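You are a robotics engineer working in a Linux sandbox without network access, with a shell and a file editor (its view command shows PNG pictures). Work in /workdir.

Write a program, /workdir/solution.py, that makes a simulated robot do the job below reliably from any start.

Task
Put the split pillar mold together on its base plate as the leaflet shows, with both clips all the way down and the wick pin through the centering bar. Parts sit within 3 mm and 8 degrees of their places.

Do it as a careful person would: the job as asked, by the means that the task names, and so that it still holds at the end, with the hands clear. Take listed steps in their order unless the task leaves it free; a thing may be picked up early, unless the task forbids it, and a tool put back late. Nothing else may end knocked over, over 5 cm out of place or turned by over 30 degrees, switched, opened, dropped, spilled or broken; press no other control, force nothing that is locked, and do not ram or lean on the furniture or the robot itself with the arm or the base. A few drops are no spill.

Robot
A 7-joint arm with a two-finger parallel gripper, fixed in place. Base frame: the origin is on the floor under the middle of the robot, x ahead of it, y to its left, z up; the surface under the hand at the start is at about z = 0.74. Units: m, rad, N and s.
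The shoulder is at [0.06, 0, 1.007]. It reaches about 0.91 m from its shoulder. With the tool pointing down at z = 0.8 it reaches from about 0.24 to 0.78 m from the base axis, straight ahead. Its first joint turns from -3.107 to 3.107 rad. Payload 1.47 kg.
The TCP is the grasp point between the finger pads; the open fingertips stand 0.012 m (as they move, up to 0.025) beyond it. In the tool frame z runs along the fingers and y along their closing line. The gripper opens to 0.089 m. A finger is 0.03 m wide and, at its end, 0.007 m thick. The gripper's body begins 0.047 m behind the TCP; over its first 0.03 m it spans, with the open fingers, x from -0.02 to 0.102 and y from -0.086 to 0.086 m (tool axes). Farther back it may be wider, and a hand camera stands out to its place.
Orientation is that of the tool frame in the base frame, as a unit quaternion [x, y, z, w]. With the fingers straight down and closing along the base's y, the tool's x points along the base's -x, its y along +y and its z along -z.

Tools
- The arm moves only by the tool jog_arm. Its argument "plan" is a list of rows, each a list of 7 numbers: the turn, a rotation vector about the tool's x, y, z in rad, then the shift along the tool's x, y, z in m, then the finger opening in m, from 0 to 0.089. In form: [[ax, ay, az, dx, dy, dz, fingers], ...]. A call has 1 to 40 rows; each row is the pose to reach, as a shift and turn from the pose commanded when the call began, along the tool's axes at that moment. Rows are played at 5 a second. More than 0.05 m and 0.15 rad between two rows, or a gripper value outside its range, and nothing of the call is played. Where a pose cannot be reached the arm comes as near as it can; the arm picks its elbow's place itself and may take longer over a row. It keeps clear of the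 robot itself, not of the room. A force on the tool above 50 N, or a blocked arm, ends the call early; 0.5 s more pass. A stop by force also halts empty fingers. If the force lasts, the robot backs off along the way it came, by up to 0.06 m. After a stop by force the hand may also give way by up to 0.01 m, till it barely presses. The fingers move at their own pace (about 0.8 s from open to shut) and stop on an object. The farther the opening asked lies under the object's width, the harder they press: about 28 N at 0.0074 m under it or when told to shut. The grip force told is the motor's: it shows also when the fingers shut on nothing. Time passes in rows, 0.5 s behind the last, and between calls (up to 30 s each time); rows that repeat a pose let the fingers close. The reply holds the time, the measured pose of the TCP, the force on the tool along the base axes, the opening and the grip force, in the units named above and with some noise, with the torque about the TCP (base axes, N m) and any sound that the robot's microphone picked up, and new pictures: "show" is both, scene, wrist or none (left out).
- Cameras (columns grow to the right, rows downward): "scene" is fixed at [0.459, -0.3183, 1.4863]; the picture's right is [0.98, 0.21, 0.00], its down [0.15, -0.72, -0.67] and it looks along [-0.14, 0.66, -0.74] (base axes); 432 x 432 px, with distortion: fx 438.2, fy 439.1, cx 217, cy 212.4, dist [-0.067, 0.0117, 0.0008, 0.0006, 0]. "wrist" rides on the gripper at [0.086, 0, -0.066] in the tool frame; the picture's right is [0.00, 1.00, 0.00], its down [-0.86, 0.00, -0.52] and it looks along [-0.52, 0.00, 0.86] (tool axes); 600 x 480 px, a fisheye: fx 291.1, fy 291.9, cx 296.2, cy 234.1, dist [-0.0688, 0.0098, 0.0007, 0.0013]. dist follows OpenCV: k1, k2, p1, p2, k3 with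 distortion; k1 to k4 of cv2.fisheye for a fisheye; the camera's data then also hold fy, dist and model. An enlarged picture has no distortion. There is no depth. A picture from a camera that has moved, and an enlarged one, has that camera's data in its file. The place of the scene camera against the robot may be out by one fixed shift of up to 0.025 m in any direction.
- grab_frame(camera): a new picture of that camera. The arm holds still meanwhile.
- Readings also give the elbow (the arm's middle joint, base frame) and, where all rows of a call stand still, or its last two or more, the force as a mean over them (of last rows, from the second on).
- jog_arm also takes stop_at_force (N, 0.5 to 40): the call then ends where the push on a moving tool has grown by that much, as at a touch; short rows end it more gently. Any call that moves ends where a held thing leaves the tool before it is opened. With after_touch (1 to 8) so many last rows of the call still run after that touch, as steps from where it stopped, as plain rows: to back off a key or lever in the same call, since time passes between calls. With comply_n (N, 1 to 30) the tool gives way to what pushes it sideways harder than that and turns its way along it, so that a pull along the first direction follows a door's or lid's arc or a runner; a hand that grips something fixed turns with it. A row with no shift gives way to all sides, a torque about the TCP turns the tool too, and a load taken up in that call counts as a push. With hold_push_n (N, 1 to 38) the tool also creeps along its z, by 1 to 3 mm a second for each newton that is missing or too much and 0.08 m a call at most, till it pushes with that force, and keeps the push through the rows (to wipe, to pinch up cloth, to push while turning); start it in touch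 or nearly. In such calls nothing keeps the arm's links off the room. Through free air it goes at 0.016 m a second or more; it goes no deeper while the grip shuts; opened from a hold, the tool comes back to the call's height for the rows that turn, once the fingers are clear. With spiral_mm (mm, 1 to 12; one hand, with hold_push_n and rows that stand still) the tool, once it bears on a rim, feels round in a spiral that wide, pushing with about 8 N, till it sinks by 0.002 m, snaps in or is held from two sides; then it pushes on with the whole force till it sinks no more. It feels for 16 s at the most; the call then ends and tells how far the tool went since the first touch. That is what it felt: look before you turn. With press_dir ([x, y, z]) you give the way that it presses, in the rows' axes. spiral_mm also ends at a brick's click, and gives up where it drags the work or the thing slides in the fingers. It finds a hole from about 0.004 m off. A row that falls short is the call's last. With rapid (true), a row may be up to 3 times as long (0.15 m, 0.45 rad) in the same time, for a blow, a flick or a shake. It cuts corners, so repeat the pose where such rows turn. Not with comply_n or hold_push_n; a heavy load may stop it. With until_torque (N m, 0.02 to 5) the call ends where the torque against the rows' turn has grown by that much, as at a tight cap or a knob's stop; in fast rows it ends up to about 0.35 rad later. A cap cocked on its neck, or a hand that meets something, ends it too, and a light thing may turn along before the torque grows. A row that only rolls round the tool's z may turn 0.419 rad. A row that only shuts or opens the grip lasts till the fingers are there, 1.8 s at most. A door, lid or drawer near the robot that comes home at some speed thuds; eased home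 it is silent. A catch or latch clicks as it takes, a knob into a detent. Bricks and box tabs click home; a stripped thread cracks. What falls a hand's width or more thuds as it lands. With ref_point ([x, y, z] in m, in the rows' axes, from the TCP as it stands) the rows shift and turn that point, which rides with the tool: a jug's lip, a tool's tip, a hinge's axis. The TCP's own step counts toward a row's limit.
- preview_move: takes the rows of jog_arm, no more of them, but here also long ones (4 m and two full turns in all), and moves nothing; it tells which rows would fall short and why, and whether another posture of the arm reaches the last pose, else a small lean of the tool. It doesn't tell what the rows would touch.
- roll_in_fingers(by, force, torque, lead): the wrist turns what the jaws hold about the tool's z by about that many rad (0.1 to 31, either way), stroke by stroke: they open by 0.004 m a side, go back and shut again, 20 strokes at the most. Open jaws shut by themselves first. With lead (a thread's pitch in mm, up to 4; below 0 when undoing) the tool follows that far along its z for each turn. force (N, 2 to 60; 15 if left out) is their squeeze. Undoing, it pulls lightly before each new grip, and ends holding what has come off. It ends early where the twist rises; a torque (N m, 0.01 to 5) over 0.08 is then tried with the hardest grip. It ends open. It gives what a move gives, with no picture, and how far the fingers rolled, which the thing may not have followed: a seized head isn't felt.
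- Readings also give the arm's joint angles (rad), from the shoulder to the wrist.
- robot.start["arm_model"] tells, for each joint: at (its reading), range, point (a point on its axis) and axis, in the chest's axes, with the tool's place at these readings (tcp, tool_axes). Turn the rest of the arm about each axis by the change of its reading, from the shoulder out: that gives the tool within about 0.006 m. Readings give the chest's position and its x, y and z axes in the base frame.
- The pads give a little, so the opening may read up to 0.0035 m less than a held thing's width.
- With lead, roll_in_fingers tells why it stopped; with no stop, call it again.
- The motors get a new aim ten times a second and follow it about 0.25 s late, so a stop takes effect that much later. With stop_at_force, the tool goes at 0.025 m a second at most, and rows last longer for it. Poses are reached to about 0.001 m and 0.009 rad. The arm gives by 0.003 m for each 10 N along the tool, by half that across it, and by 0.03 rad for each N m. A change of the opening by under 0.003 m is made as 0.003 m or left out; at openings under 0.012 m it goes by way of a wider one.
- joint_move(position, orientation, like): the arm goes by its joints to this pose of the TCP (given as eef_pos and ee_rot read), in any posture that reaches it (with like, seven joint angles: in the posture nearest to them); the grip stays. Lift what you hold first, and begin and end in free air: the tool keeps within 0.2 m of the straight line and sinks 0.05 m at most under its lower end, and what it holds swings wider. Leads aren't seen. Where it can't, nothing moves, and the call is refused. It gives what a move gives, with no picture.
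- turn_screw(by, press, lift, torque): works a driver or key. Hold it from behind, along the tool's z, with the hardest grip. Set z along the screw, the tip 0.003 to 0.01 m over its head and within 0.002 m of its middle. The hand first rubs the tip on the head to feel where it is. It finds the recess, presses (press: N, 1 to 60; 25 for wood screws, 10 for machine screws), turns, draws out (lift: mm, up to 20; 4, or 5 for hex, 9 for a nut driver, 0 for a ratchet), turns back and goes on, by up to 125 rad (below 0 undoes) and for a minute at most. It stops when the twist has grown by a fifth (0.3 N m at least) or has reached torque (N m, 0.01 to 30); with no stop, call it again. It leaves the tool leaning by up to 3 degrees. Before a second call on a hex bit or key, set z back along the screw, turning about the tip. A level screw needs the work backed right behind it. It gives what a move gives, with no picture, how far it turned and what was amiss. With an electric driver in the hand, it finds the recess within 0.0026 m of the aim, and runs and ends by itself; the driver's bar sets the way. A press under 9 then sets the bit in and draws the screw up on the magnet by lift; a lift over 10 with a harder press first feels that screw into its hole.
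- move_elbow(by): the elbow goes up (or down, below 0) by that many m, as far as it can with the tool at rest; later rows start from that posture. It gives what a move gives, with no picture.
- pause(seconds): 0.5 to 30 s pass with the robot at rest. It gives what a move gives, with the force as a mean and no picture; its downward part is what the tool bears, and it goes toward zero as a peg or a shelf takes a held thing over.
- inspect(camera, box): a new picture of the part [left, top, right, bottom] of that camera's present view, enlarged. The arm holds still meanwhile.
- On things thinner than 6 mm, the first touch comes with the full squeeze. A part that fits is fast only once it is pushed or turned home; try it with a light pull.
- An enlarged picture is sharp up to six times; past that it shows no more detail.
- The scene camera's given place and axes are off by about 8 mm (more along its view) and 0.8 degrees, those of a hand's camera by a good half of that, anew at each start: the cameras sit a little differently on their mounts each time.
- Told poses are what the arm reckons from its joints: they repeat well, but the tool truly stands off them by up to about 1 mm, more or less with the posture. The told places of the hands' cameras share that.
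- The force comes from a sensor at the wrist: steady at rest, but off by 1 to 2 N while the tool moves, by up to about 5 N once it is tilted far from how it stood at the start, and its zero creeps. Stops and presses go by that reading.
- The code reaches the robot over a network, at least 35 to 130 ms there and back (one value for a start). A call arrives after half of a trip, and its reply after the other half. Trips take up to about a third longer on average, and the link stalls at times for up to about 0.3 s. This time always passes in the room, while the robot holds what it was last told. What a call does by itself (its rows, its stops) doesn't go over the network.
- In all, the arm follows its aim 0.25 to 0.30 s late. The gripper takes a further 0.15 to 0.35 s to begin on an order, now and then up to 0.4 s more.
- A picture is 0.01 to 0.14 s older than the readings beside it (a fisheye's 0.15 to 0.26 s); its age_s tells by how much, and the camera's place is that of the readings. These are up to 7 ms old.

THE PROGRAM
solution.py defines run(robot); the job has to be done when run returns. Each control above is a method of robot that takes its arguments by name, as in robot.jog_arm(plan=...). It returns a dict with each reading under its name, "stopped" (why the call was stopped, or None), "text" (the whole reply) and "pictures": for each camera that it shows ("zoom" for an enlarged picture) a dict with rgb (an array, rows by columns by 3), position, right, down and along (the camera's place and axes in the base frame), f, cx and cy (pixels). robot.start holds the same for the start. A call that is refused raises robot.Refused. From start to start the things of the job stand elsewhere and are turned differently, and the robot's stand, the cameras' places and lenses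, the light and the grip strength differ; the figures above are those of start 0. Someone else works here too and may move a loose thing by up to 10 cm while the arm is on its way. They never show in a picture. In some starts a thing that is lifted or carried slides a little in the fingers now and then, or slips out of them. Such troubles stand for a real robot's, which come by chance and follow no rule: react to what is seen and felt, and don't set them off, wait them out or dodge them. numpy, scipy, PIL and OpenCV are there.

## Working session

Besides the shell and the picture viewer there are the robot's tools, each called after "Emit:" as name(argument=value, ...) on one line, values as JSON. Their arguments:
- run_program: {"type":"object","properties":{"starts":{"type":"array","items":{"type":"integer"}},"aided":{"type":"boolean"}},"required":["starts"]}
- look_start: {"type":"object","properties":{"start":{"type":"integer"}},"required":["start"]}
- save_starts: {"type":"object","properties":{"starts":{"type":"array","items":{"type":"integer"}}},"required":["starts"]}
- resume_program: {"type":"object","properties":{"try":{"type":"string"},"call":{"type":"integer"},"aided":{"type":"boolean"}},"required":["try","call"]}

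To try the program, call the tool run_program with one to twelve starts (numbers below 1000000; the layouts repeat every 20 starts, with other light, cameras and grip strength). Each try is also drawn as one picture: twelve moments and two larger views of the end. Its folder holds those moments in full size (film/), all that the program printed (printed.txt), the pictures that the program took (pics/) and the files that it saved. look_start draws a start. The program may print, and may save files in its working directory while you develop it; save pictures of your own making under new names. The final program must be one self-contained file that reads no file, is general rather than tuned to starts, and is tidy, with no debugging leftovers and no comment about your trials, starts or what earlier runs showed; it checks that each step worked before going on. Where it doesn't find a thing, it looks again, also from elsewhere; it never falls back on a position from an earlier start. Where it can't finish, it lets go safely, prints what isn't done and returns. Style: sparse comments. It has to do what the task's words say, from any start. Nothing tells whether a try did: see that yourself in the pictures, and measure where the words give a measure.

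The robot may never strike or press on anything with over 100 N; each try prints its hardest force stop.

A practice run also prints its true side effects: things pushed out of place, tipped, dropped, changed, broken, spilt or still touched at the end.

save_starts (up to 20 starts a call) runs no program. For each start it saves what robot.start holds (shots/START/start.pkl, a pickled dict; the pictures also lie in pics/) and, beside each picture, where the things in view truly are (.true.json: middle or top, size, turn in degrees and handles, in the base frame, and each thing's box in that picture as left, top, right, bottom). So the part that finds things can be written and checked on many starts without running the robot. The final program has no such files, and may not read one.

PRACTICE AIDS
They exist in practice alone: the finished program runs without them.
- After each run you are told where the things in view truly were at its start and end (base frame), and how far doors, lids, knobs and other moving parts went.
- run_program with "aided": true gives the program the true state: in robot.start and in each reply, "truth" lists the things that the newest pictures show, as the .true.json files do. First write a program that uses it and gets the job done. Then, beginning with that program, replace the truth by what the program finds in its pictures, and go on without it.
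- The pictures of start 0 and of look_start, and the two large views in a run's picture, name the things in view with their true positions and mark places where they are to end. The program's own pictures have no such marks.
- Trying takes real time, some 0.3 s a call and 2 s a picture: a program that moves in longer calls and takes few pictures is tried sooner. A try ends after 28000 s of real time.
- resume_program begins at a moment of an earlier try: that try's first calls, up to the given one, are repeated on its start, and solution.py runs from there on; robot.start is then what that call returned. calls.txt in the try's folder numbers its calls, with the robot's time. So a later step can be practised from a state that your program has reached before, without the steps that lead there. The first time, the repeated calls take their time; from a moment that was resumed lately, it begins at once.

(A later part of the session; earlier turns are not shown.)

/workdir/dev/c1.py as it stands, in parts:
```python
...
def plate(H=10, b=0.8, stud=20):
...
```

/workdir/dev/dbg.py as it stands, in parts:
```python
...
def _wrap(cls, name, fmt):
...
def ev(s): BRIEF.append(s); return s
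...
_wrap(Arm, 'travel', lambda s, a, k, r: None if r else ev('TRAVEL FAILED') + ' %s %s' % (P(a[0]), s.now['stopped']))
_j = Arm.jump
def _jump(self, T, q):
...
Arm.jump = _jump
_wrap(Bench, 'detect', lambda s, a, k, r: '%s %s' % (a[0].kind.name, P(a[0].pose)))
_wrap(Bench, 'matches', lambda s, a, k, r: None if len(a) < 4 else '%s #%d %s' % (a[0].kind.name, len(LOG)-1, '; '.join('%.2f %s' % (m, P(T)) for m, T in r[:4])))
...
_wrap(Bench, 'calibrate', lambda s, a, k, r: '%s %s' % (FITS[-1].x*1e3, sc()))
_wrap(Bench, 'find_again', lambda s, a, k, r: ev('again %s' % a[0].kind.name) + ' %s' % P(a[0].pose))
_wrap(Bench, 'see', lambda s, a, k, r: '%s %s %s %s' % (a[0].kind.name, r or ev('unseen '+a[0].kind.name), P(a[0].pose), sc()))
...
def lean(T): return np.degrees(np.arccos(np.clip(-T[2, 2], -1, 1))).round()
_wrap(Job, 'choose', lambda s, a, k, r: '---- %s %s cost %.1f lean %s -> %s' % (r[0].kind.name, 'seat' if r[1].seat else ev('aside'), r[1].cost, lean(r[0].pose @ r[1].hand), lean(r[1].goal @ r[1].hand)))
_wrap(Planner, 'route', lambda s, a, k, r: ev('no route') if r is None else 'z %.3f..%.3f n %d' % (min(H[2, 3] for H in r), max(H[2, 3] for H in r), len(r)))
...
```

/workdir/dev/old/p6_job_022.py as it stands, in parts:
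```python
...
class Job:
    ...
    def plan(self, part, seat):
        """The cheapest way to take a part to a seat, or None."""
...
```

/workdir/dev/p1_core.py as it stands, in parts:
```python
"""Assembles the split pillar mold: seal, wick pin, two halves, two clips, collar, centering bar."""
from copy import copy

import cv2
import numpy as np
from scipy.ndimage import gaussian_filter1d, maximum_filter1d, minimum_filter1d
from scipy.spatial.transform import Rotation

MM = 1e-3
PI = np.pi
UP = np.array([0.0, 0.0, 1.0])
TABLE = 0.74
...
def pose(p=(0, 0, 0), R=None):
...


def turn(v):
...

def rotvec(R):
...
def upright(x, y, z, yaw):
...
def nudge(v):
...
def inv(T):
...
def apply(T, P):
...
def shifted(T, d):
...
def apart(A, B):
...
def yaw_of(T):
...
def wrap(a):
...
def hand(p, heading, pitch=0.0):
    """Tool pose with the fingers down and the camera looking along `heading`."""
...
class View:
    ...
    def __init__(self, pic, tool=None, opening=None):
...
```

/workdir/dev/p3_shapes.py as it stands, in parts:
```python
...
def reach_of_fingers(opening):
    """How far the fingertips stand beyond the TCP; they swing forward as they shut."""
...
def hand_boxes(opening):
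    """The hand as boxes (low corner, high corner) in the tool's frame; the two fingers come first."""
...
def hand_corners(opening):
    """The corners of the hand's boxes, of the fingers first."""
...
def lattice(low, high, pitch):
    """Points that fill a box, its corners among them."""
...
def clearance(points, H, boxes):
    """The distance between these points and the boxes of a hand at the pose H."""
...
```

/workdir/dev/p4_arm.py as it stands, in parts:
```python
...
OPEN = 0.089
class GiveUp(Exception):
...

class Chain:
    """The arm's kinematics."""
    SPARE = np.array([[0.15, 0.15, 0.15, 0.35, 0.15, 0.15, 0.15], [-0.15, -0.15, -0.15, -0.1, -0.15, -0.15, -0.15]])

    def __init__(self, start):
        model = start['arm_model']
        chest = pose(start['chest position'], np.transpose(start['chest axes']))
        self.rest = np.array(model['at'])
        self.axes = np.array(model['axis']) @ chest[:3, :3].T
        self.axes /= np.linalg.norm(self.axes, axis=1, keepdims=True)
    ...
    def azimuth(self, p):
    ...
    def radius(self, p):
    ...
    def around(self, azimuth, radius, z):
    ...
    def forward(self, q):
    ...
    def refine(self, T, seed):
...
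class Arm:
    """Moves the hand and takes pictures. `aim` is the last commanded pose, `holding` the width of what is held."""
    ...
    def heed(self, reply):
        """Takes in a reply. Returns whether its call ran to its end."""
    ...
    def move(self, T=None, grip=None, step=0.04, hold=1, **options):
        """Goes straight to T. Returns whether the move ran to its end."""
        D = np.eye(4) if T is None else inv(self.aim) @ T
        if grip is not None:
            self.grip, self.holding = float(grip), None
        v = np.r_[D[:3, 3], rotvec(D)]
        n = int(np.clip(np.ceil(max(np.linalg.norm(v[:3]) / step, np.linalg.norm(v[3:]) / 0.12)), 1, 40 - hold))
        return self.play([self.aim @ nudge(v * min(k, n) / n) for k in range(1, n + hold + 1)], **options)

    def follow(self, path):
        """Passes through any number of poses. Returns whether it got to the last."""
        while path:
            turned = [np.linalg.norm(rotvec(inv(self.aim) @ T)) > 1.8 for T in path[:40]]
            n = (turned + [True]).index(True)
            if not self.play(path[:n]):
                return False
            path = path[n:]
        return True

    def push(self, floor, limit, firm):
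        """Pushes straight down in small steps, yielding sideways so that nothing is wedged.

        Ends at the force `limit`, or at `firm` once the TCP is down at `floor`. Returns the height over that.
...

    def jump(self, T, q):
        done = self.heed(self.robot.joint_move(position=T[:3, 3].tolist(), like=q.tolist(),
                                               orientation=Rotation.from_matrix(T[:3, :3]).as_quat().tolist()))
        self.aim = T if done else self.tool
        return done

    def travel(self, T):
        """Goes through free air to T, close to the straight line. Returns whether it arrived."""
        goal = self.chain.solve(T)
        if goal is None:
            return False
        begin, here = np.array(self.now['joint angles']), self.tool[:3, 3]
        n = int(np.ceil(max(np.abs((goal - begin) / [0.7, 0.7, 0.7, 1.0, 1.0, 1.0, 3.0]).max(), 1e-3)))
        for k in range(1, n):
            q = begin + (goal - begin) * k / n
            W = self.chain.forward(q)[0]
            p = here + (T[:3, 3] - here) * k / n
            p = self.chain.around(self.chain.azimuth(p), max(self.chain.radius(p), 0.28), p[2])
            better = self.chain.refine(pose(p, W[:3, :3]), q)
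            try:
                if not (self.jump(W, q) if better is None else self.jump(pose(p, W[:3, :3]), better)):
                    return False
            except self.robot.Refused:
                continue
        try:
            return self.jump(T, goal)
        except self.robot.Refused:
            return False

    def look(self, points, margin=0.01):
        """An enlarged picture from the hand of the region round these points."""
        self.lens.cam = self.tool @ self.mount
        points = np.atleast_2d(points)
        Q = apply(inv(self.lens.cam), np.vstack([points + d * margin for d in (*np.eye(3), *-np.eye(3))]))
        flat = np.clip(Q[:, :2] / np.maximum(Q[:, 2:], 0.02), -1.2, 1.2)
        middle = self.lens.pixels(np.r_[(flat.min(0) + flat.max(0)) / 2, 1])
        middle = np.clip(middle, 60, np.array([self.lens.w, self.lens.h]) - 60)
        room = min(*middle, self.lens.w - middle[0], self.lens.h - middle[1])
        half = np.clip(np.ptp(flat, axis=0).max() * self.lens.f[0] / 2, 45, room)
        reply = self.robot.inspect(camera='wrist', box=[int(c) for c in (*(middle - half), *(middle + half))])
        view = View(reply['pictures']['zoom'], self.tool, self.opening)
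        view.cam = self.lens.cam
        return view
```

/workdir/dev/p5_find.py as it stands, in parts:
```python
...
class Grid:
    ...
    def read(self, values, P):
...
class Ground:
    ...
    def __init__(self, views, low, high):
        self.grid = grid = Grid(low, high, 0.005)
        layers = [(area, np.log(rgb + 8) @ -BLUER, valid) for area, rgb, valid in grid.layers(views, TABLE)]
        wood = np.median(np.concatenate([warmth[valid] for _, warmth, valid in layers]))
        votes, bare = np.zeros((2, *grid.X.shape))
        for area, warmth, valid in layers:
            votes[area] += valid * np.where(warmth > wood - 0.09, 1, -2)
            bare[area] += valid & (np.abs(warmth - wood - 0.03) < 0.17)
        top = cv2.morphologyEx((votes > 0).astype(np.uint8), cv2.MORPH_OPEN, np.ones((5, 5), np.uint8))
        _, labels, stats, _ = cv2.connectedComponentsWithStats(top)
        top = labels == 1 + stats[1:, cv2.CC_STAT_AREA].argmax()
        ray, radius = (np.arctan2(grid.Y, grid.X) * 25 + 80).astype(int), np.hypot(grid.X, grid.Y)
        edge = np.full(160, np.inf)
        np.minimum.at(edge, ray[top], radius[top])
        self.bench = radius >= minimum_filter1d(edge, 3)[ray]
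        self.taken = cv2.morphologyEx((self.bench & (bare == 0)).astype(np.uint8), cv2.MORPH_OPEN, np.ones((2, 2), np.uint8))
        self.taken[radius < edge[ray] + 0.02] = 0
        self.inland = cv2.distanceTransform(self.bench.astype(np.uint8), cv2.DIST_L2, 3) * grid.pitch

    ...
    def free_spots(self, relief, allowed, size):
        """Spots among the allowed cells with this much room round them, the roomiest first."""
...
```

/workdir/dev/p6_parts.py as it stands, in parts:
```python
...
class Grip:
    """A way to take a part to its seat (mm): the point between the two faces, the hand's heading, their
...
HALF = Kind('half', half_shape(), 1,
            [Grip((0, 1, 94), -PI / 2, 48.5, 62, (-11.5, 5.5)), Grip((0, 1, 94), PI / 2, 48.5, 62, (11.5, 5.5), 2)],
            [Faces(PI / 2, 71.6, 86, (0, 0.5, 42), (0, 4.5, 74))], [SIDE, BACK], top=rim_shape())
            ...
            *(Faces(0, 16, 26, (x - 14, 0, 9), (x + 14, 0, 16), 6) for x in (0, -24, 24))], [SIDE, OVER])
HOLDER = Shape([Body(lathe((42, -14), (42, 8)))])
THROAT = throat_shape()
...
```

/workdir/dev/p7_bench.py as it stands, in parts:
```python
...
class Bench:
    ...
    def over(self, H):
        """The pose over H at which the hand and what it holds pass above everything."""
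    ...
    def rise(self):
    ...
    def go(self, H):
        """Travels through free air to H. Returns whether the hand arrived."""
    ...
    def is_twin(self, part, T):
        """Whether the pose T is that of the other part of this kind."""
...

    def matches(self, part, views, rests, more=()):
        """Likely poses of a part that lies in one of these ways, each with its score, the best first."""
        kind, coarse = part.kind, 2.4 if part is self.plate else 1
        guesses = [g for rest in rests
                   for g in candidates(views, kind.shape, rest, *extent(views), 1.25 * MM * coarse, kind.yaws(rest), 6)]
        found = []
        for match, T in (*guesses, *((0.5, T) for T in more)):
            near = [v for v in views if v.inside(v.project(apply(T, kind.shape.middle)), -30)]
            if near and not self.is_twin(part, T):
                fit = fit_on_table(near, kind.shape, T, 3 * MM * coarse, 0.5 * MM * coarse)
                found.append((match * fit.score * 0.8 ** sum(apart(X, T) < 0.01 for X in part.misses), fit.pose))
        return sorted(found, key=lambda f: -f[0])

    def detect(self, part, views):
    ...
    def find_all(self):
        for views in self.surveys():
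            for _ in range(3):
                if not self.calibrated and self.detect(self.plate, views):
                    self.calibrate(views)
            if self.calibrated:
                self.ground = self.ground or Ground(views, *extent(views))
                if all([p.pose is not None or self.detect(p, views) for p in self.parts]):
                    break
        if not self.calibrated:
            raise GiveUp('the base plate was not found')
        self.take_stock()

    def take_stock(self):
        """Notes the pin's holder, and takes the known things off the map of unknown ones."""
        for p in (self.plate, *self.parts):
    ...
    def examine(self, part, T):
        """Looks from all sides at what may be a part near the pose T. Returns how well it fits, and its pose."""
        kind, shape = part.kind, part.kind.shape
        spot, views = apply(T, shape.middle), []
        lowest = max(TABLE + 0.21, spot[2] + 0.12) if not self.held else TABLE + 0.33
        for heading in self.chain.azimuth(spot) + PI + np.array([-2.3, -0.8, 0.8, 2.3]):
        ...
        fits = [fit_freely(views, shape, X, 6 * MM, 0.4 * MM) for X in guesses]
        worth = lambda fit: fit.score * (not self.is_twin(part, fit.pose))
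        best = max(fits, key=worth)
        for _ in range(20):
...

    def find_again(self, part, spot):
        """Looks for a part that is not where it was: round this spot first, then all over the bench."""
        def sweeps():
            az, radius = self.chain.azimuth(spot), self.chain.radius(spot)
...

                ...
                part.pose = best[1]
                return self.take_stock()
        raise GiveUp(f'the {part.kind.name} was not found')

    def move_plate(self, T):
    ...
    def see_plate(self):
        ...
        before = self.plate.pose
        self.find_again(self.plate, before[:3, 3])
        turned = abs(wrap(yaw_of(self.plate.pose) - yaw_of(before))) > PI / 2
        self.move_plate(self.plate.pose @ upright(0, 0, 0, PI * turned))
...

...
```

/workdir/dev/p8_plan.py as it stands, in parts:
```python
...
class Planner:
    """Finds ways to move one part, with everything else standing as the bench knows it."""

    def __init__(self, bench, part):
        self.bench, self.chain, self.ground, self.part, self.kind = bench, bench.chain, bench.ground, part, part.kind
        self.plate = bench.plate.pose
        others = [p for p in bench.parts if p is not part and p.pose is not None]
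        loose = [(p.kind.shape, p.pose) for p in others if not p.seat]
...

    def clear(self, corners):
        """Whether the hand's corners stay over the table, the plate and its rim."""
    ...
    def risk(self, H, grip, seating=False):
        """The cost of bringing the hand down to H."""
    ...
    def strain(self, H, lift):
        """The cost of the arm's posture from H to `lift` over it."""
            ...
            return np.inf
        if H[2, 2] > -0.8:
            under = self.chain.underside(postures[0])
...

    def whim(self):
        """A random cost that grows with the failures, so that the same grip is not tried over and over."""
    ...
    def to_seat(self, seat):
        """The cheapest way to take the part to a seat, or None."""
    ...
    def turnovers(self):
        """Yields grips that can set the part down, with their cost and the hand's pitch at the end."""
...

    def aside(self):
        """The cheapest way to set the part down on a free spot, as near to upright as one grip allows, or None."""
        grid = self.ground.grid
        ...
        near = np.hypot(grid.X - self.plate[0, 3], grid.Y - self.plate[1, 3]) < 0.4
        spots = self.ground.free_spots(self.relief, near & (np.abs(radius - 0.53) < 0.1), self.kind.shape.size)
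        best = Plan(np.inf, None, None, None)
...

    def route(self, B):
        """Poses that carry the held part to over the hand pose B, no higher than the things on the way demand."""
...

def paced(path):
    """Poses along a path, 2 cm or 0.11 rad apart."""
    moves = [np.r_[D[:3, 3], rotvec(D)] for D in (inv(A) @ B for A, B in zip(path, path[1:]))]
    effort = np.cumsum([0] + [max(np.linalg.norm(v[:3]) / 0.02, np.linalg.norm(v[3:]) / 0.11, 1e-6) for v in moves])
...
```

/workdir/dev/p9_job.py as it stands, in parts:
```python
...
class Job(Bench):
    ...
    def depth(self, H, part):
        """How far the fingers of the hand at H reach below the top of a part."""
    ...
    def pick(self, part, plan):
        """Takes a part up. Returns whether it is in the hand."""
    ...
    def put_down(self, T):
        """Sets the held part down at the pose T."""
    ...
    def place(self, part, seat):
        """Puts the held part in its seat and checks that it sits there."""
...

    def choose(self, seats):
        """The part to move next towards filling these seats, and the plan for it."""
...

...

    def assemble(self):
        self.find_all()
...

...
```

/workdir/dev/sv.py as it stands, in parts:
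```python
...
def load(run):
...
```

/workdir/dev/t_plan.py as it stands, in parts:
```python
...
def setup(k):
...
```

```bash
cd /workdir/dev && python3 - <<'EOF'
s=open('p4_arm.py').read()
s=s.replace('''        D = np.eye(4) if T is None else inv(self.aim) @ T
        if grip''','''        if T is not None and leaning(T) and np.linalg.norm((T - self.aim)[:3, 3]) > 0.035 and not options:
            if not self.follow(paced([self.aim, T])):
                return False
        D = np.eye(4) if T is None else inv(self.aim) @ T
        if grip''')
s=s.replace('''        """Passes through any number of poses. Returns whether it got to the last."""
        while path:
''','''        """Passes through any number of poses. Returns whether it got to the last.

        A hand that leans far goes by the joints, since jogging would let the elbow drift down.
        """
        if any(map(leaning, path)):
            for T in path[::-3][::-1]:
                q = self.chain.refine(T, np.array(self.now['joint angles']))
                if q is None or not self.jump(T, q):
                    return False
            return True
        while path:
''')
s=s.replace('''    def jump(self, T, q):
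        done = self.heed(self.robot.joint_move(position=T[:3, 3].tolist(), like=q.tolist(),
                                               orientation=Rotation.from_matrix(T[:3, :3]).as_quat().tolist()))
        self.aim = T if done else self.tool
''','''    def jump(self, T, q):
        """Goes by the joints to T, in the posture q. Returns whether it arrived, or None if that was refused."""
        try:
            done = self.heed(self.robot.joint_move(position=T[:3, 3].tolist(), like=q.tolist(),
                                                   orientation=Rotation.from_matrix(T[:3, :3]).as_quat().tolist()))
        except self.robot.Refused:
            return None
        self.aim = T if done else self.tool
''')
a=s.index("            W = self.chain.forward(q)[0]"); b=s.index("    def look(")
s=s[:a]+'''            p = here + (T[:3, 3] - here) * k / n
            p = self.chain.around(self.chain.azimuth(p), max(self.chain.radius(p), 0.28), p[2])
            W = pose(p, self.chain.forward(q)[0][:3, :3])
            q = self.chain.refine(W, q)
            if q is not None and self.jump(W, q) is False:
                return False
        return bool(self.jump(T, goal))

'''+s[b:]
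s=s.replace('''class Chain:
''','''def leaning(T):
    return T[2, 2] > -0.8


def paced(path):
    """Poses along a path, 2 cm or 0.11 rad apart."""
    moves = [np.r_[D[:3, 3], rotvec(D)] for D in (inv(A) @ B for A, B in zip(path, path[1:]))]
    effort = np.cumsum([0] + [max(np.linalg.norm(v[:3]) / 0.02, np.linalg.norm(v[3:]) / 0.11, 1e-6) for v in moves])
    marks = np.interp(np.linspace(0, effort[-1], 2 + int(effort[-1]))[1:-1], effort, np.arange(len(path)))
    return [path[int(m)] @ nudge(moves[int(m)] * (m % 1)) for m in marks] + [path[-1]]


class Chain:
''')
open('p4_arm.py','w').write(s)
s=open('p8_plan.py').read()
s=s[:s.index("\n\ndef paced")]
s=s.replace("if H[2, 2] > -0.8:","if leaning(H):")
open('p8_plan.py','w').write(s)
s=open('dbg.py').read()
a=s.index("_j = Arm.jump"); b=s.index("_wrap(Bench, 'detect'")
s=s[:a]+"_wrap(Arm, 'jump', lambda s, a, k, r: None if r else '%s %s %s %s' % (r, s.now['joint angles'], a[1], s.now['stopped'] if r is None else ev('JUMP STOP ' + s.now['stopped'][:50])))\n"+s[b:]
open('dbg.py','w').write(s)
EOF
cat > t_regrip.py <<'EOF'
# offline: can a part that lies anyhow be brought to its seat?
from t_plan import *
def staged(k, kind):
    job, sv, things = setup(k)
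    for step in job.steps:
        if step[0].kind is kind: return job, step
        for s in step:
            part = next(p for p in job.parts if p.kind is s.kind and not p.seat)
            part.seat, s.part, part.pose = s, part, job.plate.pose @ s.pose
def lean(T): return np.degrees(np.arccos(np.clip(-T[2, 2], -1, 1))).round()
def scatter(job, part, rest, rng):
    kind = part.kind; a = part.pose[:3, 3]; b = job.plate.middle; pl = Planner(job, part)
    while True:
        p = a + (b - a) * rng.random() + rng.normal(0, 0.05, 3)
        T = upright(p[0], p[1], 0, rng.uniform(0, 2 * PI)) @ rest
        pts = np.vstack([apply(T, lattice(bd.corners.min(0), bd.corners.max(0), 0.005)) for bd in kind.shape.bodies])
        obst = np.vstack([pl.loose, pl.built])
        d = np.linalg.norm(pts[::3, None, :2] - obst[None, obst[:, 2] < 0.757, :2], axis=2).min()
        Q = apply(inv(job.plate.pose), pts)
        if d > 0.006 and not ((np.abs(Q[:, 0]) < 0.065) & (np.abs(Q[:, 1]) < 0.05)).any() and job.ground.grid.read(job.ground.inland, pts).min() > 0.01 and not job.ground.grid.read(job.ground.taken, pts).any(): return T
if __name__ == '__main__':
    kind = globals()[sys.argv[1]]; rng = np.random.default_rng(int(sys.argv[3]) if len(sys.argv) > 3 else 0)
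    for r, rest in enumerate(kind.rests):
        if r == 0: continue
        for n in range(int(sys.argv[2])):
            k = rng.integers(20); job, step = staged(k, kind)
            part = next(p for p in job.parts if p.kind is kind); part.pose = scatter(job, part, rest, rng)
            for q in job.parts:
                if q.kind is kind and q is not part: q.seat, step[1].part, q.pose = step[1], q, job.plate.pose @ step[1].pose
            out = ['rest %d lay %d r %.2f dplate %.2f rel %.0f:' % (r, k, job.chain.radius(part.middle), np.linalg.norm(part.middle - job.plate.middle), np.degrees(wrap(np.arctan2(part.pose[1, 2], part.pose[0, 2]) - job.chain.azimuth(part.middle))))]; t = time.time()
            for _ in range(7):
                try: p, plan = job.choose(step[:1])
                except GiveUp: out.append('GIVEUP'); break
                out.append('%s%s c%.0f %.0f>%.0f' % ('' if p is part else p.kind.name + ' ', 'SEAT' if plan.seat else '', plan.cost, lean(p.pose @ plan.hand), lean(plan.goal @ plan.hand)))
                if plan.seat: break
                p.pose = plan.goal
            else: out.append('LOOP')
            print(' | '.join(out), '%.0fs' % (time.time() - t), flush=True)
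EOF
(python3 t_regrip.py HALF 10 > /tmp/h.txt 2>&1 &  python3 t_regrip.py PIN 12; wait; cat /tmp/h.txt)
```

```text
rest 1 lay 17 r 0.66 dplate 0.17 rel 5: |  c24 0>5 | SEAT c15 33>57 5s
rest 1 lay 12 r 0.48 dplate 0.13 rel 39: |  c31 26>31 | SEAT c11 44>46 4s
rest 1 lay 8 r 0.60 dplate 0.14 rel -9: |  c22 0>5 | SEAT c11 44>46 4s
rest 1 lay 9 r 0.55 dplate 0.22 rel 121: | SEAT c21 44>52 1s
rest 1 lay 15 r 0.51 dplate 0.10 rel 26: |  c23 0>5 | SEAT c15 33>57 4s
rest 1 lay 5 r 0.50 dplate 0.15 rel 167: |  c24 11>17 | SEAT c15 33>57 4s
rest 1 lay 9 r 0.48 dplate 0.29 rel 49: | SEAT c15 38>57 0s
rest 1 lay 9 r 0.54 dplate 0.13 rel -134: | half  c-4 0>0 |  c25 0>5 | SEAT c13 44>46 7s
rest 1 lay 9 r 0.50 dplate 0.16 rel -2: | half  c-4 0>0 | half  c-5 0>0 | half  c-5 0>0 | half  c-5 0>0 | half  c-5 0>0 | half  c-5 0>0 | half  c-5 0>0 | LOOP 28s
rest 1 lay 17 r 0.63 dplate 0.16 rel -122: | SEAT c15 49>46 0s
rest 1 lay 15 r 0.67 dplate 0.17 rel 116: | SEAT c15 49>46 0s
rest 1 lay 13 r 0.61 dplate 0.16 rel -161: | SEAT c15 49>46 0s
rest 1 lay 17 r 0.51 dplate 0.20 rel -26: |  c6 11>79 | SEAT c3 0>0 1s
rest 1 lay 12 r 0.52 dplate 0.25 rel -143: |  c10 20>70 | SEAT c4 6>6 1s
rest 1 lay 5 r 0.47 dplate 0.15 rel -14: |  c8 11>79 | SEAT c2 6>6 1s
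rest 1 lay 4 r 0.46 dplate 0.17 rel -85: |  c8 11>79 | SEAT c3 0>0 1s
rest 1 lay 15 r 0.57 dplate 0.13 rel 13: |  c5 11>79 | SEAT c3 0>0 1s
rest 1 lay 18 r 0.55 dplate 0.17 rel -74: |  c7 11>79 | SEAT c3 0>0 1s
rest 1 lay 8 r 0.44 dplate 0.19 rel 67: |  c7 11>79 | SEAT c2 6>6 1s
rest 1 lay 10 r 0.57 dplate 0.11 rel -170: |  c9 20>70 | SEAT c5 0>0 1s
rest 1 lay 15 r 0.67 dplate 0.18 rel 131: |  c11 20>70 | SEAT c5 0>0 1s
rest 1 lay 2 r 0.42 dplate 0.12 rel -162: |  c37 11>11 |  c9 11>79 | SEAT c3 0>0 1s
rest 2 lay 17 r 0.47 dplate 0.15 rel 168: |  c1 32>58 | SEAT c4 0>0 1s
rest 2 lay 1 r 0.54 dplate 0.19 rel 158: |  c1 63>27 | SEAT c4 6>6 1s
rest 2 lay 5 r 0.45 dplate 0.17 rel 110: |  c5 11>79 | SEAT c4 6>6 1s
rest 2 lay 4 r 0.45 dplate 0.17 rel 165: |  c4 32>58 | SEAT c3 0>0 1s
rest 2 lay 18 r 0.58 dplate 0.16 rel 4: |  c4 11>79 | SEAT c3 0>0 1s
rest 2 lay 4 r 0.42 dplate 0.12 rel -31: |  c8 11>79 | SEAT c3 0>0 1s
rest 2 lay 5 r 0.44 dplate 0.16 rel -154: |  c3 11>79 | SEAT c4 6>6 1s
rest 2 lay 15 r 0.53 dplate 0.13 rel 163: |  c3 63>27 | SEAT c5 0>0 1s
rest 2 lay 12 r 0.48 dplate 0.21 rel -60: |  c3 11>79 | SEAT c2 6>6 1s
rest 2 lay 12 r 0.56 dplate 0.31 rel 165: |  c6 11>79 | SEAT c2 6>6 1s
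```

```bash
cd /workdir/dev && cat > g3.py <<'EOF'
from t_regrip import *
def why(job,part):
    pl=Planner(job,part)
    T=list(pl.turnovers()); print(len(T),'turnovers')
    for cost,faces,G,X in sorted(T,key=lambda o:o[0])[:12]:
        H=part.pose@G; b=hand_boxes(faces.gap)
        print('  c%.1f'%cost,lean(H),lean(X@G),'loose %.1f built %.1f'%(clearance(pl.loose,H,b)*1e3,clearance(pl.built,H,b)*1e3),pl.clear(apply(H,hand_corners(faces.width))),pl.strain(H,0.06))
    grid=job.ground.grid; radius = job.chain.radius((grid.X, grid.Y))
    near = np.hypot(grid.X - pl.plate[0, 3], grid.Y - pl.plate[1, 3]) < 0.4
    print('spots',job.ground.free_spots(pl.relief, near & (np.abs(radius - 0.53) < 0.1), part.kind.shape.size))
job,step=staged(2,HALF)
h=[p for p in job.parts if p.kind is HALF]; h[0].seat,step[1].part,h[0].pose=step[1],h[0],job.plate.pose@step[1].pose
X=HALF.rests[1]; X=upright(0,0,0,np.radians(145.5)-yaw_of(X))@X; X[:2,3]=(0.3904,-0.0274); h[1].pose=X; print(h[1].middle)
why(job,h[1])
job.parts[-1].pose=None
why(job,h[1])
EOF
python3 g3.py
```

```text
[0.419 0.014 0.752]
24 turnovers
  cinf 0.0 0.0 loose 0.0 built 20.0 True 0.004591654931586271
  cinf 11.0 11.0 loose 0.0 built 21.6 True 0.2283494262305938
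  cinf 11.0 79.0 loose 0.0 built 17.2 True 0.13537868903144643
  cinf 11.0 11.0 loose 0.0 built 17.2 True 0.13537868903144643
  cinf 20.0 70.0 loose 0.0 built 24.8 True 0.19477917944596831
  cinf 20.0 20.0 loose 0.0 built 24.8 True 0.19477917944596831
  cinf 0.0 0.0 loose 0.0 built 20.0 True 0.007388864665000026
  cinf 11.0 11.0 loose 0.0 built 17.2 True 0.14773522683285206
  cinf 11.0 11.0 loose 0.0 built 21.6 True 0.21939997320269844
  cinf 11.0 79.0 loose 0.0 built 21.6 True 0.21939997320269844
  cinf 20.0 20.0 loose 0.0 built 13.0 True 0.35838683935611154
  cinf 20.0 70.0 loose 0.0 built 13.0 True 0.35838683935611154
spots [array([ 0.556, -0.202,  0.74 ]), array([ 0.501, -0.227,  0.74 ]), array([ 0.601, -0.177,  0.74 ]), array([ 0.421, -0.242,  0.74 ]), array([0.531, 0.318, 0.74 ]), array([0.536, 0.383, 0.74 ]), array([ 0.616, -0.127,  0.74 ]), array([ 0.626, -0.077,  0.74 ])]
24 turnovers
  cinf 0.0 0.0 loose 0.0 built 20.0 True 0.004591654931586271
  cinf 11.0 11.0 loose 0.0 built 21.6 True 0.2283494262305938
  cinf 11.0 79.0 loose 0.0 built 17.2 True 0.13537868903144643
  cinf 11.0 11.0 loose 0.0 built 17.2 True 0.13537868903144643
  cinf 20.0 70.0 loose 0.0 built 24.8 True 0.19477917944596831
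  cinf 20.0 20.0 loose 0.0 built 24.8 True 0.19477917944596831
  cinf 0.0 0.0 loose 0.0 built 20.0 True 0.007388864665000026
  cinf 11.0 11.0 loose 0.0 built 17.2 True 0.14773522683285206
  cinf 11.0 11.0 loose 0.0 built 21.6 True 0.21939997320269844
  cinf 11.0 79.0 loose 0.0 built 21.6 True 0.21939997320269844
  cinf 20.0 20.0 loose 0.0 built 13.0 True 0.35838683935611154
  cinf 20.0 70.0 loose 0.0 built 13.0 True 0.35838683935611154
spots [array([ 0.556, -0.202,  0.74 ]), array([ 0.501, -0.227,  0.74 ]), array([ 0.601, -0.177,  0.74 ]), array([ 0.421, -0.242,  0.74 ]), array([0.531, 0.318, 0.74 ]), array([0.536, 0.383, 0.74 ]), array([ 0.616, -0.127,  0.74 ]), array([ 0.626, -0.077,  0.74 ])]
```

```bash
cd /workdir && python3 - <<'EOF'
import json,glob
seen={}
for f in glob.glob('shots/*/pics/*.true.json'):
    d=json.load(open(f))
    for t in (d['things'] if isinstance(d,dict) and 'things' in d else d):
        if isinstance(t,dict) and 'name' in t: seen.setdefault(t['name'],set()).add(tuple(t.get('size',())))
for k,v in seen.items(): print(k,list(v)[:3])
EOF
cd dev; python3 sv.py 027_start2 68 69 70 71 72 73 m
```

```text
mold base plate [(0.13, 0.1, 0.02)]
mold seal [(0.041, 0.041, 0.016)]
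wick pin [(0.026, 0.026, 0.132)]
mold half [(0.082, 0.024, 0.1)]
mold clip [(0.013, 0.018, 0.058)]
pouring collar [(0.057, 0.057, 0.028)]
centering bar [(0.08, 0.016, 0.017)]
wick pin holder [(0.06, 0.06, 0.022)]
fall candle [(0.076, 0.076, 0.088)]
pillar mold leaflet [(0.42, 0.193, 0.265)]
sample candle pair [(0.19, 0.09, 0.189)]
```

View /workdir/view/a.png

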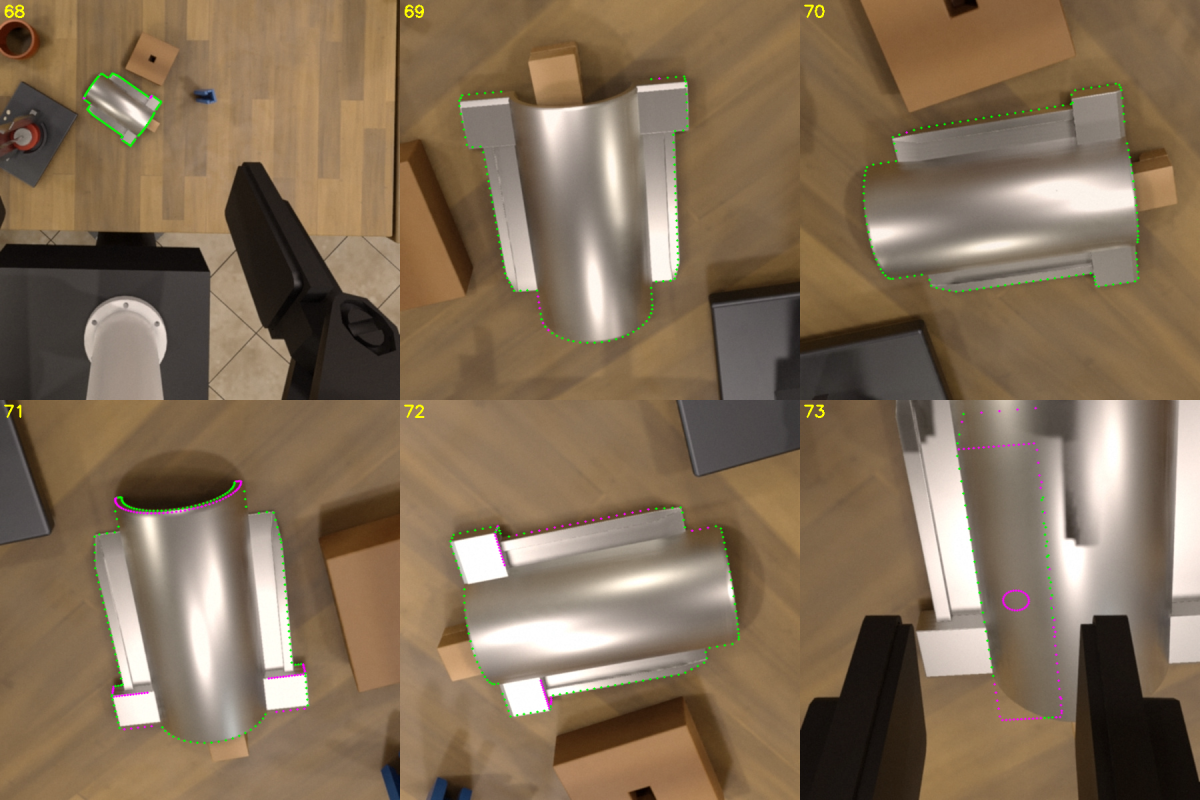

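```bash
cd /workdir/dev && python3 - <<'EOF'
s=open('p5_find.py').read()
s=s.replace('''        votes, bare = np.zeros((2, *grid.X.shape))
        for area, warmth, valid in layers:
''','''        seen, votes, bare = np.zeros((3, *grid.X.shape))
        for area, warmth, valid in layers:
            seen[area] += valid
''')
s=s.replace('''        self.inland =''','''        self.bulky = cv2.morphologyEx(self.taken * (seen > 0), cv2.MORPH_OPEN, np.ones((21, 21), np.uint8))
        self.inland =''')
open('p5_find.py','w').write(s)

s=open('p7_bench.py').read()
s=s.replace('''                found.append((match * fit.score * 0.8 ** sum(apart(X, T) < 0.01 for X in part.misses), fit.pose))
        return sorted(found, key=lambda f: -f[0])
''','''                missed = sum(apart(X, T) < 0.01 for X in part.misses)
                found.append((match * self.worth(part, fit) * 0.8 ** missed, fit.pose))
        return sorted(found, key=lambda f: -f[0])
''')
s=s.replace('''    def matches(self''','''    def worth(self, part, fit):
        """The score of a fit, which counts less on a large thing like the leaflet with its drawings."""
        middle = apply(fit.pose, part.kind.shape.middle)
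        doubtful = self.ground and part is not self.plate and self.ground.grid.read(self.ground.bulky, middle)
        return 0 if self.is_twin(part, fit.pose) else fit.score * (0.6 if doubtful else 1)

    def matches(self''')
s=s.replace('''        worth = lambda fit: fit.score * (not self.is_twin(part, fit.pose))
''','''        worth = lambda fit: self.worth(part, fit)
''')
s=s.replace('''        """Looks for a part that is not where it was: round this spot first, then all over the bench."""
''','''        """Looks for a part round this spot first, then all over the bench. Returns whether it was found."""
''')
s=s.replace('''                return self.take_stock()
        raise GiveUp(f'the {part.kind.name} was not found')
''','''                self.take_stock()
                return True
        return False
''')
s=s.replace('''        self.find_again(self.plate, before[:3, 3])
''','''        if not self.find_again(self.plate, before[:3, 3]):
            self.plate.pose = before
            raise GiveUp('the base plate was not found again')
''')
open('p7_bench.py','w').write(s)

s=open('p8_plan.py').read()
s=s.replace("def __init__(self, bench, part):","def __init__(self, bench, part, ignoring=None):")
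s=s.replace("if p is not part and p.pose is not None]","if p not in (part, ignoring) and p.pose is not None]")
s=s.replace('''    def aside(self):
''','''    def aside(self, keep_off=None):
''')
s=s.replace('''        spots = self.ground''','''        if keep_off is not None:
            near &= np.hypot(grid.X - keep_off[0], grid.Y - keep_off[1]) > 0.15
        spots = self.ground''')
s=s.replace('''    def route(self, B):''','''    def shove(self):
        """The hand's poses at both ends of the best push that gets the part into the open, or None."""
        grid, middle = self.ground.grid, self.part.middle
        body = np.vstack([apply(self.part.pose, lattice(b.corners.min(0), b.corners.max(0), 0.008))
                          for b in self.kind.shape.bodies])
        things = np.vstack([self.loose, self.built])
        nearest = cKDTree(things[things[:, 2] > body[:, 2].min(), :2])
        room = lambda shift: nearest.query((body + shift)[:, :2], distance_upper_bound=0.1)[0].min(initial=0.05)
        options = []
        for a in np.arange(24) * PI / 12:
            way = np.array([np.cos(a), np.sin(a), 0])
            along, across, _ = ((body - middle) @ turn(UP * a)).T
            behind = middle + way * (along[np.abs(across) < PUSHER.gap / 2 + 0.013].min() - 0.02)
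            rub = min(room(way * d) for d in (0.01, 0.02, 0.035, 0.05)) < min(room(0), 0.003)
            end = body + way * 0.06
            if rub or grid.read(self.ground.inland, end).min() < 0.03 or grid.read(self.ground.taken, end).any():
                continue
            for heading, z in product((a, a + PI), TABLE + np.array([0.003, 0.016, 0.023])):
                begin = hand(np.r_[behind[:2], z + reach_of_fingers(PUSHER.gap)], heading)
                cost = 0.2 * (z - TABLE) / MM - 200 * room(way * 0.06) + 30 * abs(self.chain.radius(end.mean(0)) - 0.5)
                cost += max(self.risk(shifted(begin, way * d), PUSHER) for d in np.arange(0, 0.066, 0.013))
                if z < body[:, 2].max() - 0.003:
                    options.append((cost + self.whim(), begin, shifted(begin, way * 0.065)))
        for cost, *ends in sorted(options, key=lambda o: o[0]):
            if cost + sum(self.strain(H, 0.06) for H in ends) < np.inf:
                return ends
        return None

    def route(self, B):''')
open('p8_plan.py','w').write(s)

s=open('p6_parts.py').read()
s=s.replace("HOLDER = Shape","PUSHER = Grip((0, 0, 0), 0, 3, 3, (0, 0))\nHOLDER = Shape")
open('p6_parts.py','w').write(s)
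s=open('p1_core.py').read()
s=s.replace("from copy import copy\n","from copy import copy\nfrom itertools import product\n").replace("from scipy.spatial.transform","from scipy.spatial import cKDTree\nfrom scipy.spatial.transform")
open('p1_core.py','w').write(s)

s=open('p9_job.py').read()
a=s.index("    def choose(self"); b=s.index("    def assemble(self")
s=s[:a]+'''    def loose_near(self, spot, radius):
        """The loose parts that come this near to a spot, the nearest first."""
        gaps = {p: np.linalg.norm((apply(p.pose, p.kind.corners) - spot)[:, :2], axis=1).min()
                for p in self.parts if not p.seat and p.pose is not None}
        return sorted((p for p in gaps if gaps[p] < radius), key=gaps.get)

    def way_out(self, part, seats):
        """The part to move, and the plan if a grip will do, so that this one can be taken or is out of the way."""
        plan = Planner(self, part).aside()
        for other in () if plan else self.loose_near(part.middle, 0.15):
            planner = Planner(self, part, ignoring=other)
            if other is not part and (any(map(planner.to_seat, seats)) or planner.aside()):
                return other, Planner(self, other).aside(keep_off=part.middle)
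        return part, plan

    def choose(self, seats):
        """The part to move next towards filling these seats, and the plan for it if a grip will do."""
        parts = [p for p in self.parts if p.kind is seats[0].kind and not p.seat]
        for part in parts:
            if part.pose is None:
                self.find_again(part, self.plate.middle)
        planners = [Planner(self, p) for p in parts if p.pose is not None]
        if not planners:
            raise GiveUp(f'the {seats[0].kind.name} was not found')
        orders = [[(p.part, p.to_seat(s)) for p, s in zip(planners, order)] for order in (seats, seats[::-1])[:len(seats)]]
        pairs = min(orders, key=lambda order: sum(plan.cost if plan else 100 for _, plan in order))
        on_plate = self.loose_near(self.plate.middle, 0.052)
        part, plan = min(pairs, key=lambda pair: (pair[0] not in on_plate, pair[1].cost if pair[1] else -1))
        for other in on_plate:
            if other is not part:
                return self.way_out(other, ())
        return (part, plan) if plan else self.way_out(part, seats)

    def shove(self, part):
        """Pushes a part that cannot be gripped a little way into the open."""
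        arm, ends = self.arm, Planner(self, part).shove()
        if not (ends and self.go(self.over(ends[0]))):
            raise GiveUp(f'the hand cannot get at the {part.kind.name}')
        begin, end = ends
        arm.move(shifted(begin, UP * (self.depth(begin, part) + 0.015)), grip=0, hold=3)
        if arm.move(begin, step=0.004, stop_at_force=5):
            arm.move(end, step=0.004, stop_at_force=8)
        travel = (arm.aim - begin)[:3, 3] * (1, 1, 0)
        arm.move(shifted(arm.aim, -0.08 * travel))
        part.pose = shifted(part.pose, travel)
        self.rise()
        arm.move(grip=OPEN, hold=2)

    def advance(self, seats):
        part, plan = self.choose(seats)
        if not plan:
            self.shove(part)
        elif not self.pick(part, plan):
            return
        elif plan.seat:
            return self.place(part, plan.seat)
        else:
            self.put_down(plan.goal)
        score, part.pose = self.examine(part, part.pose)
        if score < self.GOOD:
            self.find_again(part, part.middle)

'''+s[b:]
s=s.replace('''        kind = part.kind
        for seat in self.seats:
            if seat.kind is kind and not seat.part and not seat.push_fit:''','''        kind = part.kind
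        for seat in self.seats:
            if part.pose is not None and seat.kind is kind and not seat.part and not seat.push_fit:''')
open('p9_job.py','w').write(s)

s=open('dbg.py').read()
s=s.replace("lambda s, a, k, r: '---- %s %s cost","lambda s, a, k, r: ev('SHOVE ' + r[0].kind.name) if not r[1] else '---- %s %s cost")
s=s.replace("ev('again %s' % a[0].kind.name)","ev(('again %s' if r else 'LOST %s') % a[0].kind.name)")
open('dbg.py','w').write(s)
s=open('t_regrip.py').read()
s=s.replace("""                out.append('%s%s c""","""                if not plan:
                    e = Planner(job, p).shove(); out.append('SHOVE %s %s' % (p.kind.name, bool(e)))
                    if not e: break
                    p.pose = shifted(p.pose, (e[1] - e[0])[:3, 3]); continue
                out.append('%s%s c""")
open('t_regrip.py','w').write(s)
EOF
cat >> g3.py <<'EOF'
t=time.time(); e=Planner(job,h[1]).shove(); print(e and (e[0][:3,3],e[1][:3,3]),time.time()-t)
EOF
python3 g3.py | tail -1
(for k in CLIP SEAL; do python3 t_regrip.py $k 7; done > /tmp/h.txt 2>&1 &  python3 t_regrip.py PIN 12 | grep -v ": | SEAT"; for k in COLLAR BAR; do echo $k; python3 t_regrip.py $k 6; done; wait; cat /tmp/h.txt)
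```

```text
(array([0.484, 0.051, 0.767]), array([0.428, 0.019, 0.767])) 0.19357728958129883
rest 1 lay 17 r 0.66 dplate 0.17 rel 5: |  c24 0>5 | SEAT c15 33>57 5s
rest 1 lay 12 r 0.48 dplate 0.13 rel 39: |  c31 26>31 | SEAT c11 44>46 3s
rest 1 lay 8 r 0.60 dplate 0.14 rel -9: |  c22 0>5 | SEAT c11 44>46 4s
rest 1 lay 15 r 0.51 dplate 0.10 rel 26: |  c23 0>5 | SEAT c15 33>57 4s
rest 1 lay 5 r 0.50 dplate 0.15 rel 167: |  c24 11>17 | SEAT c15 33>57 4s
rest 1 lay 9 r 0.54 dplate 0.13 rel -134: | half  c-4 0>0 |  c25 0>5 | SEAT c13 44>46 11s
rest 1 lay 9 r 0.50 dplate 0.16 rel -2: | SHOVE wick pin True |  c25 0>5 |  c21 0>0 |  c21 0>0 |  c21 0>0 |  c21 0>0 |  c21 0>0 | LOOP 38s
COLLAR
rest 1 lay 17 r 0.62 dplate 0.16 rel 174: |  c1 26>64 | SEAT c0 0>0 3s
rest 1 lay 12 r 0.47 dplate 0.17 rel -162: |  c4 26>64 | SEAT c0 0>0 2s
rest 1 lay 13 r 0.64 dplate 0.23 rel -111: |  c1 26>64 | SEAT c0 0>0 2s
rest 1 lay 0 r 0.55 dplate 0.13 rel -153: |  c4 26>64 | SEAT c0 0>0 2s
rest 1 lay 16 r 0.39 dplate 0.13 rel 132: |  c1 26>64 | SEAT c0 0>0 2s
rest 1 lay 19 r 0.49 dplate 0.17 rel -160: |  c4 26>64 | SEAT c0 0>0 2s
rest 2 lay 1 r 0.57 dplate 0.27 rel -72: |  c26 26>64 |  c0 32>58 | SEAT c0 0>0 6s
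rest 2 lay 1 r 0.55 dplate 0.34 rel 44: |  c26 26>64 |  c0 32>58 | SEAT c0 0>0 6s
rest 2 lay 17 r 0.65 dplate 0.14 rel -108: |  c27 26>64 |  c0 32>58 | SEAT c0 0>0 6s
rest 2 lay 5 r 0.48 dplate 0.19 rel 73: |  c27 26>64 |  c0 32>58 | SEAT c0 0>0 6s
rest 2 lay 0 r 0.45 dplate 0.17 rel 114: |  c26 26>64 |  c0 32>58 | SEAT c0 0>0 6s
rest 2 lay 8 r 0.44 dplate 0.14 rel 154: |  c26 26>64 |  c0 26>64 | SEAT c0 0>0 6s
BAR
rest 1 lay 17 r 0.54 dplate 0.26 rel -145: |  c5 20>70 | SEAT c0 0>0 1s
rest 1 lay 12 r 0.48 dplate 0.12 rel -145: |  c23 0>0 |  c6 20>70 | SEAT c0 0>0 2s
rest 1 lay 13 r 0.39 dplate 0.10 rel 179: |  c8 32>58 | SEAT c0 0>0 1s
rest 1 lay 0 r 0.54 dplate 0.16 rel -77: |  c24 0>0 |  c4 20>70 | SEAT c0 0>0 2s
rest 1 lay 0 r 0.48 dplate 0.17 rel -70: |  c7 20>70 | SEAT c0 0>0 1s
rest 1 lay 13 r 0.46 dplate 0.12 rel 86: |  c21 0>0 |  c5 20>70 | SEAT c0 0>0 2s
rest 2 lay 10 r 0.65 dplate 0.11 rel -101: |  c32 20>70 |  c4 20>70 | SEAT c1 0>0 4s
rest 2 lay 6 r 0.43 dplate 0.12 rel -128: |  c31 26>64 |  c4 20>70 | SEAT c0 0>0 4s
rest 2 lay 13 r 0.50 dplate 0.23 rel -96: |  c29 26>64 |  c4 20>70 | SEAT c0 0>0 4s
rest 2 lay 6 r 0.51 dplate 0.13 rel -40: |  c31 26>64 |  c4 20>70 | SEAT c0 0>0 4s
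rest 2 lay 18 r 0.68 dplate 0.33 rel 95: |  c30 26>64 |  c4 20>70 | SEAT c0 0>0 4s
rest 2 lay 13 r 0.39 dplate 0.10 rel -155: |  c31 26>64 |  c4 20>70 | SEAT c0 0>0 4s
rest 1 lay 17 r 0.49 dplate 0.11 rel -162: |  c4 11>79 | SEAT c3 0>0 2s
rest 1 lay 12 r 0.46 dplate 0.11 rel -140: |  c4 11>79 |  c-5 0>0 |  c-5 0>0 |  c-5 0>0 |  c-5 0>0 |  c-5 0>0 |  c-5 0>0 | LOOP 20s
rest 1 lay 13 r 0.54 dplate 0.10 rel -92: |  c10 11>79 | SEAT c3 0>0 2s
rest 1 lay 0 r 0.40 dplate 0.15 rel 49: |  c4 11>79 |  c-5 0>0 |  c-5 0>0 |  c-5 0>0 |  c-5 0>0 |  c-5 0>0 |  c-5 0>0 | LOOP 20s
rest 1 lay 14 r 0.51 dplate 0.14 rel 151: |  c4 11>79 | SEAT c3 0>0 2s
rest 1 lay 17 r 0.51 dplate 0.14 rel -171: |  c4 11>79 | SEAT c3 0>0 2s
rest 1 lay 1 r 0.43 dplate 0.08 rel 173: |  c10 11>79 |  c-5 0>0 |  c-5 0>0 |  c-5 0>0 |  c-5 0>0 |  c-5 0>0 |  c-5 0>0 | LOOP 20s
rest 2 lay 1 r 0.33 dplate 0.12 rel -44: |  c5 11>79 |  c-5 0>0 |  c-5 0>0 |  c-5 0>0 |  c-5 0>0 |  c-5 0>0 |  c-5 0>0 | LOOP 20s
rest 2 lay 1 r 0.39 dplate 0.09 rel -2: |  c37 40>40 |  c4 11>79 |  c-5 0>0 |  c-5 0>0 |  c-5 0>0 |  c-5 0>0 |  c-5 0>0 | LOOP 18s
rest 2 lay 15 r 0.63 dplate 0.10 rel 57: |  c7 11>79 |  c-5 0>0 |  c-5 0>0 |  c-5 0>0 |  c-5 0>0 |  c-5 0>0 |  c-5 0>0 | LOOP 19s
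rest 2 lay 5 r 0.51 dplate 0.14 rel -6: |  c7 11>79 | SEAT c3 0>0 2s
rest 2 lay 4 r 0.47 dplate 0.15 rel 127: |  c6 11>79 |  c-5 0>0 |  c-5 0>0 |  c-5 0>0 |  c-5 0>0 |  c-5 0>0 |  c-5 0>0 | LOOP 20s
rest 2 lay 12 r 0.54 dplate 0.18 rel -175: |  c4 11>79 |  c-5 0>0 |  c-5 0>0 |  c-5 0>0 |  c-5 0>0 |  c-5 0>0 |  c-5 0>0 | LOOP 19s
rest 2 lay 8 r 0.36 dplate 0.13 rel 77: |  c4 11>79 |  c-5 0>0 |  c-5 0>0 |  c-5 0>0 |  c-5 0>0 |  c-5 0>0 |  c-5 0>0 | LOOP 20s
rest 3 lay 10 r 0.49 dplate 0.12 rel -35: |  c6 11>79 |  c-5 0>0 |  c-5 0>0 |  c-5 0>0 |  c-5 0>0 |  c-5 0>0 |  c-5 0>0 | LOOP 21s
rest 3 lay 19 r 0.43 dplate 0.10 rel -172: |  c7 11>79 |  c-5 0>0 |  c-5 0>0 |  c-5 0>0 |  c-5 0>0 |  c-5 0>0 |  c-5 0>0 | LOOP 20s
rest 3 lay 18 r 0.43 dplate 0.13 rel 126: |  c4 11>79 |  c-5 0>0 |  c-5 0>0 |  c-5 0>0 |  c-5 0>0 |  c-5 0>0 |  c-5 0>0 | LOOP 20s
rest 3 lay 6 r 0.38 dplate 0.11 rel -0: |  c5 20>70 |  c-4 0>0 |  c-5 0>0 |  c-5 0>0 |  c-5 0>0 |  c-5 0>0 |  c-5 0>0 | LOOP 20s
rest 3 lay 15 r 0.62 dplate 0.10 rel 89: |  c4 11>79 |  c-5 0>0 |  c-5 0>0 |  c-5 0>0 |  c-5 0>0 |  c-5 0>0 |  c-5 0>0 | LOOP 19s
rest 3 lay 13 r 0.54 dplate 0.15 rel 38: |  c5 11>79 |  c-5 0>0 |  c-5 0>0 |  c-5 0>0 |  c-5 0>0 |  c-5 0>0 |  c-5 0>0 | LOOP 19s
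rest 3 lay 15 r 0.68 dplate 0.12 rel 120: |  c4 11>79 |  c-5 0>0 |  c-5 0>0 |  c-5 0>0 |  c-5 0>0 |  c-5 0>0 |  c-5 0>0 | LOOP 19s
rest 1 lay 17 r 0.61 dplate 0.15 rel -162: |  c8 20>70 | SEAT c0 0>0 3s
rest 1 lay 12 r 0.33 dplate 0.20 rel 27: |  c2 26>64 | SEAT c0 0>0 2s
rest 1 lay 9 r 0.60 dplate 0.13 rel 44: |  c6 32>58 | SEAT c0 0>0 2s
rest 1 lay 19 r 0.55 dplate 0.14 rel -13: |  c5 20>70 | SEAT c0 0>0 2s
rest 1 lay 15 r 0.43 dplate 0.19 rel 139: |  c1 26>64 | SEAT c0 0>0 2s
rest 1 lay 17 r 0.55 dplate 0.10 rel -99: |  c6 32>58 | SEAT c0 0>0 2s
rest 1 lay 12 r 0.36 dplate 0.22 rel 18: |  c5 26>64 |  c-4 0>0 |  c-4 0>0 |  c-4 0>0 |  c-4 0>0 |  c-4 0>0 |  c-4 0>0 | LOOP 25s
```

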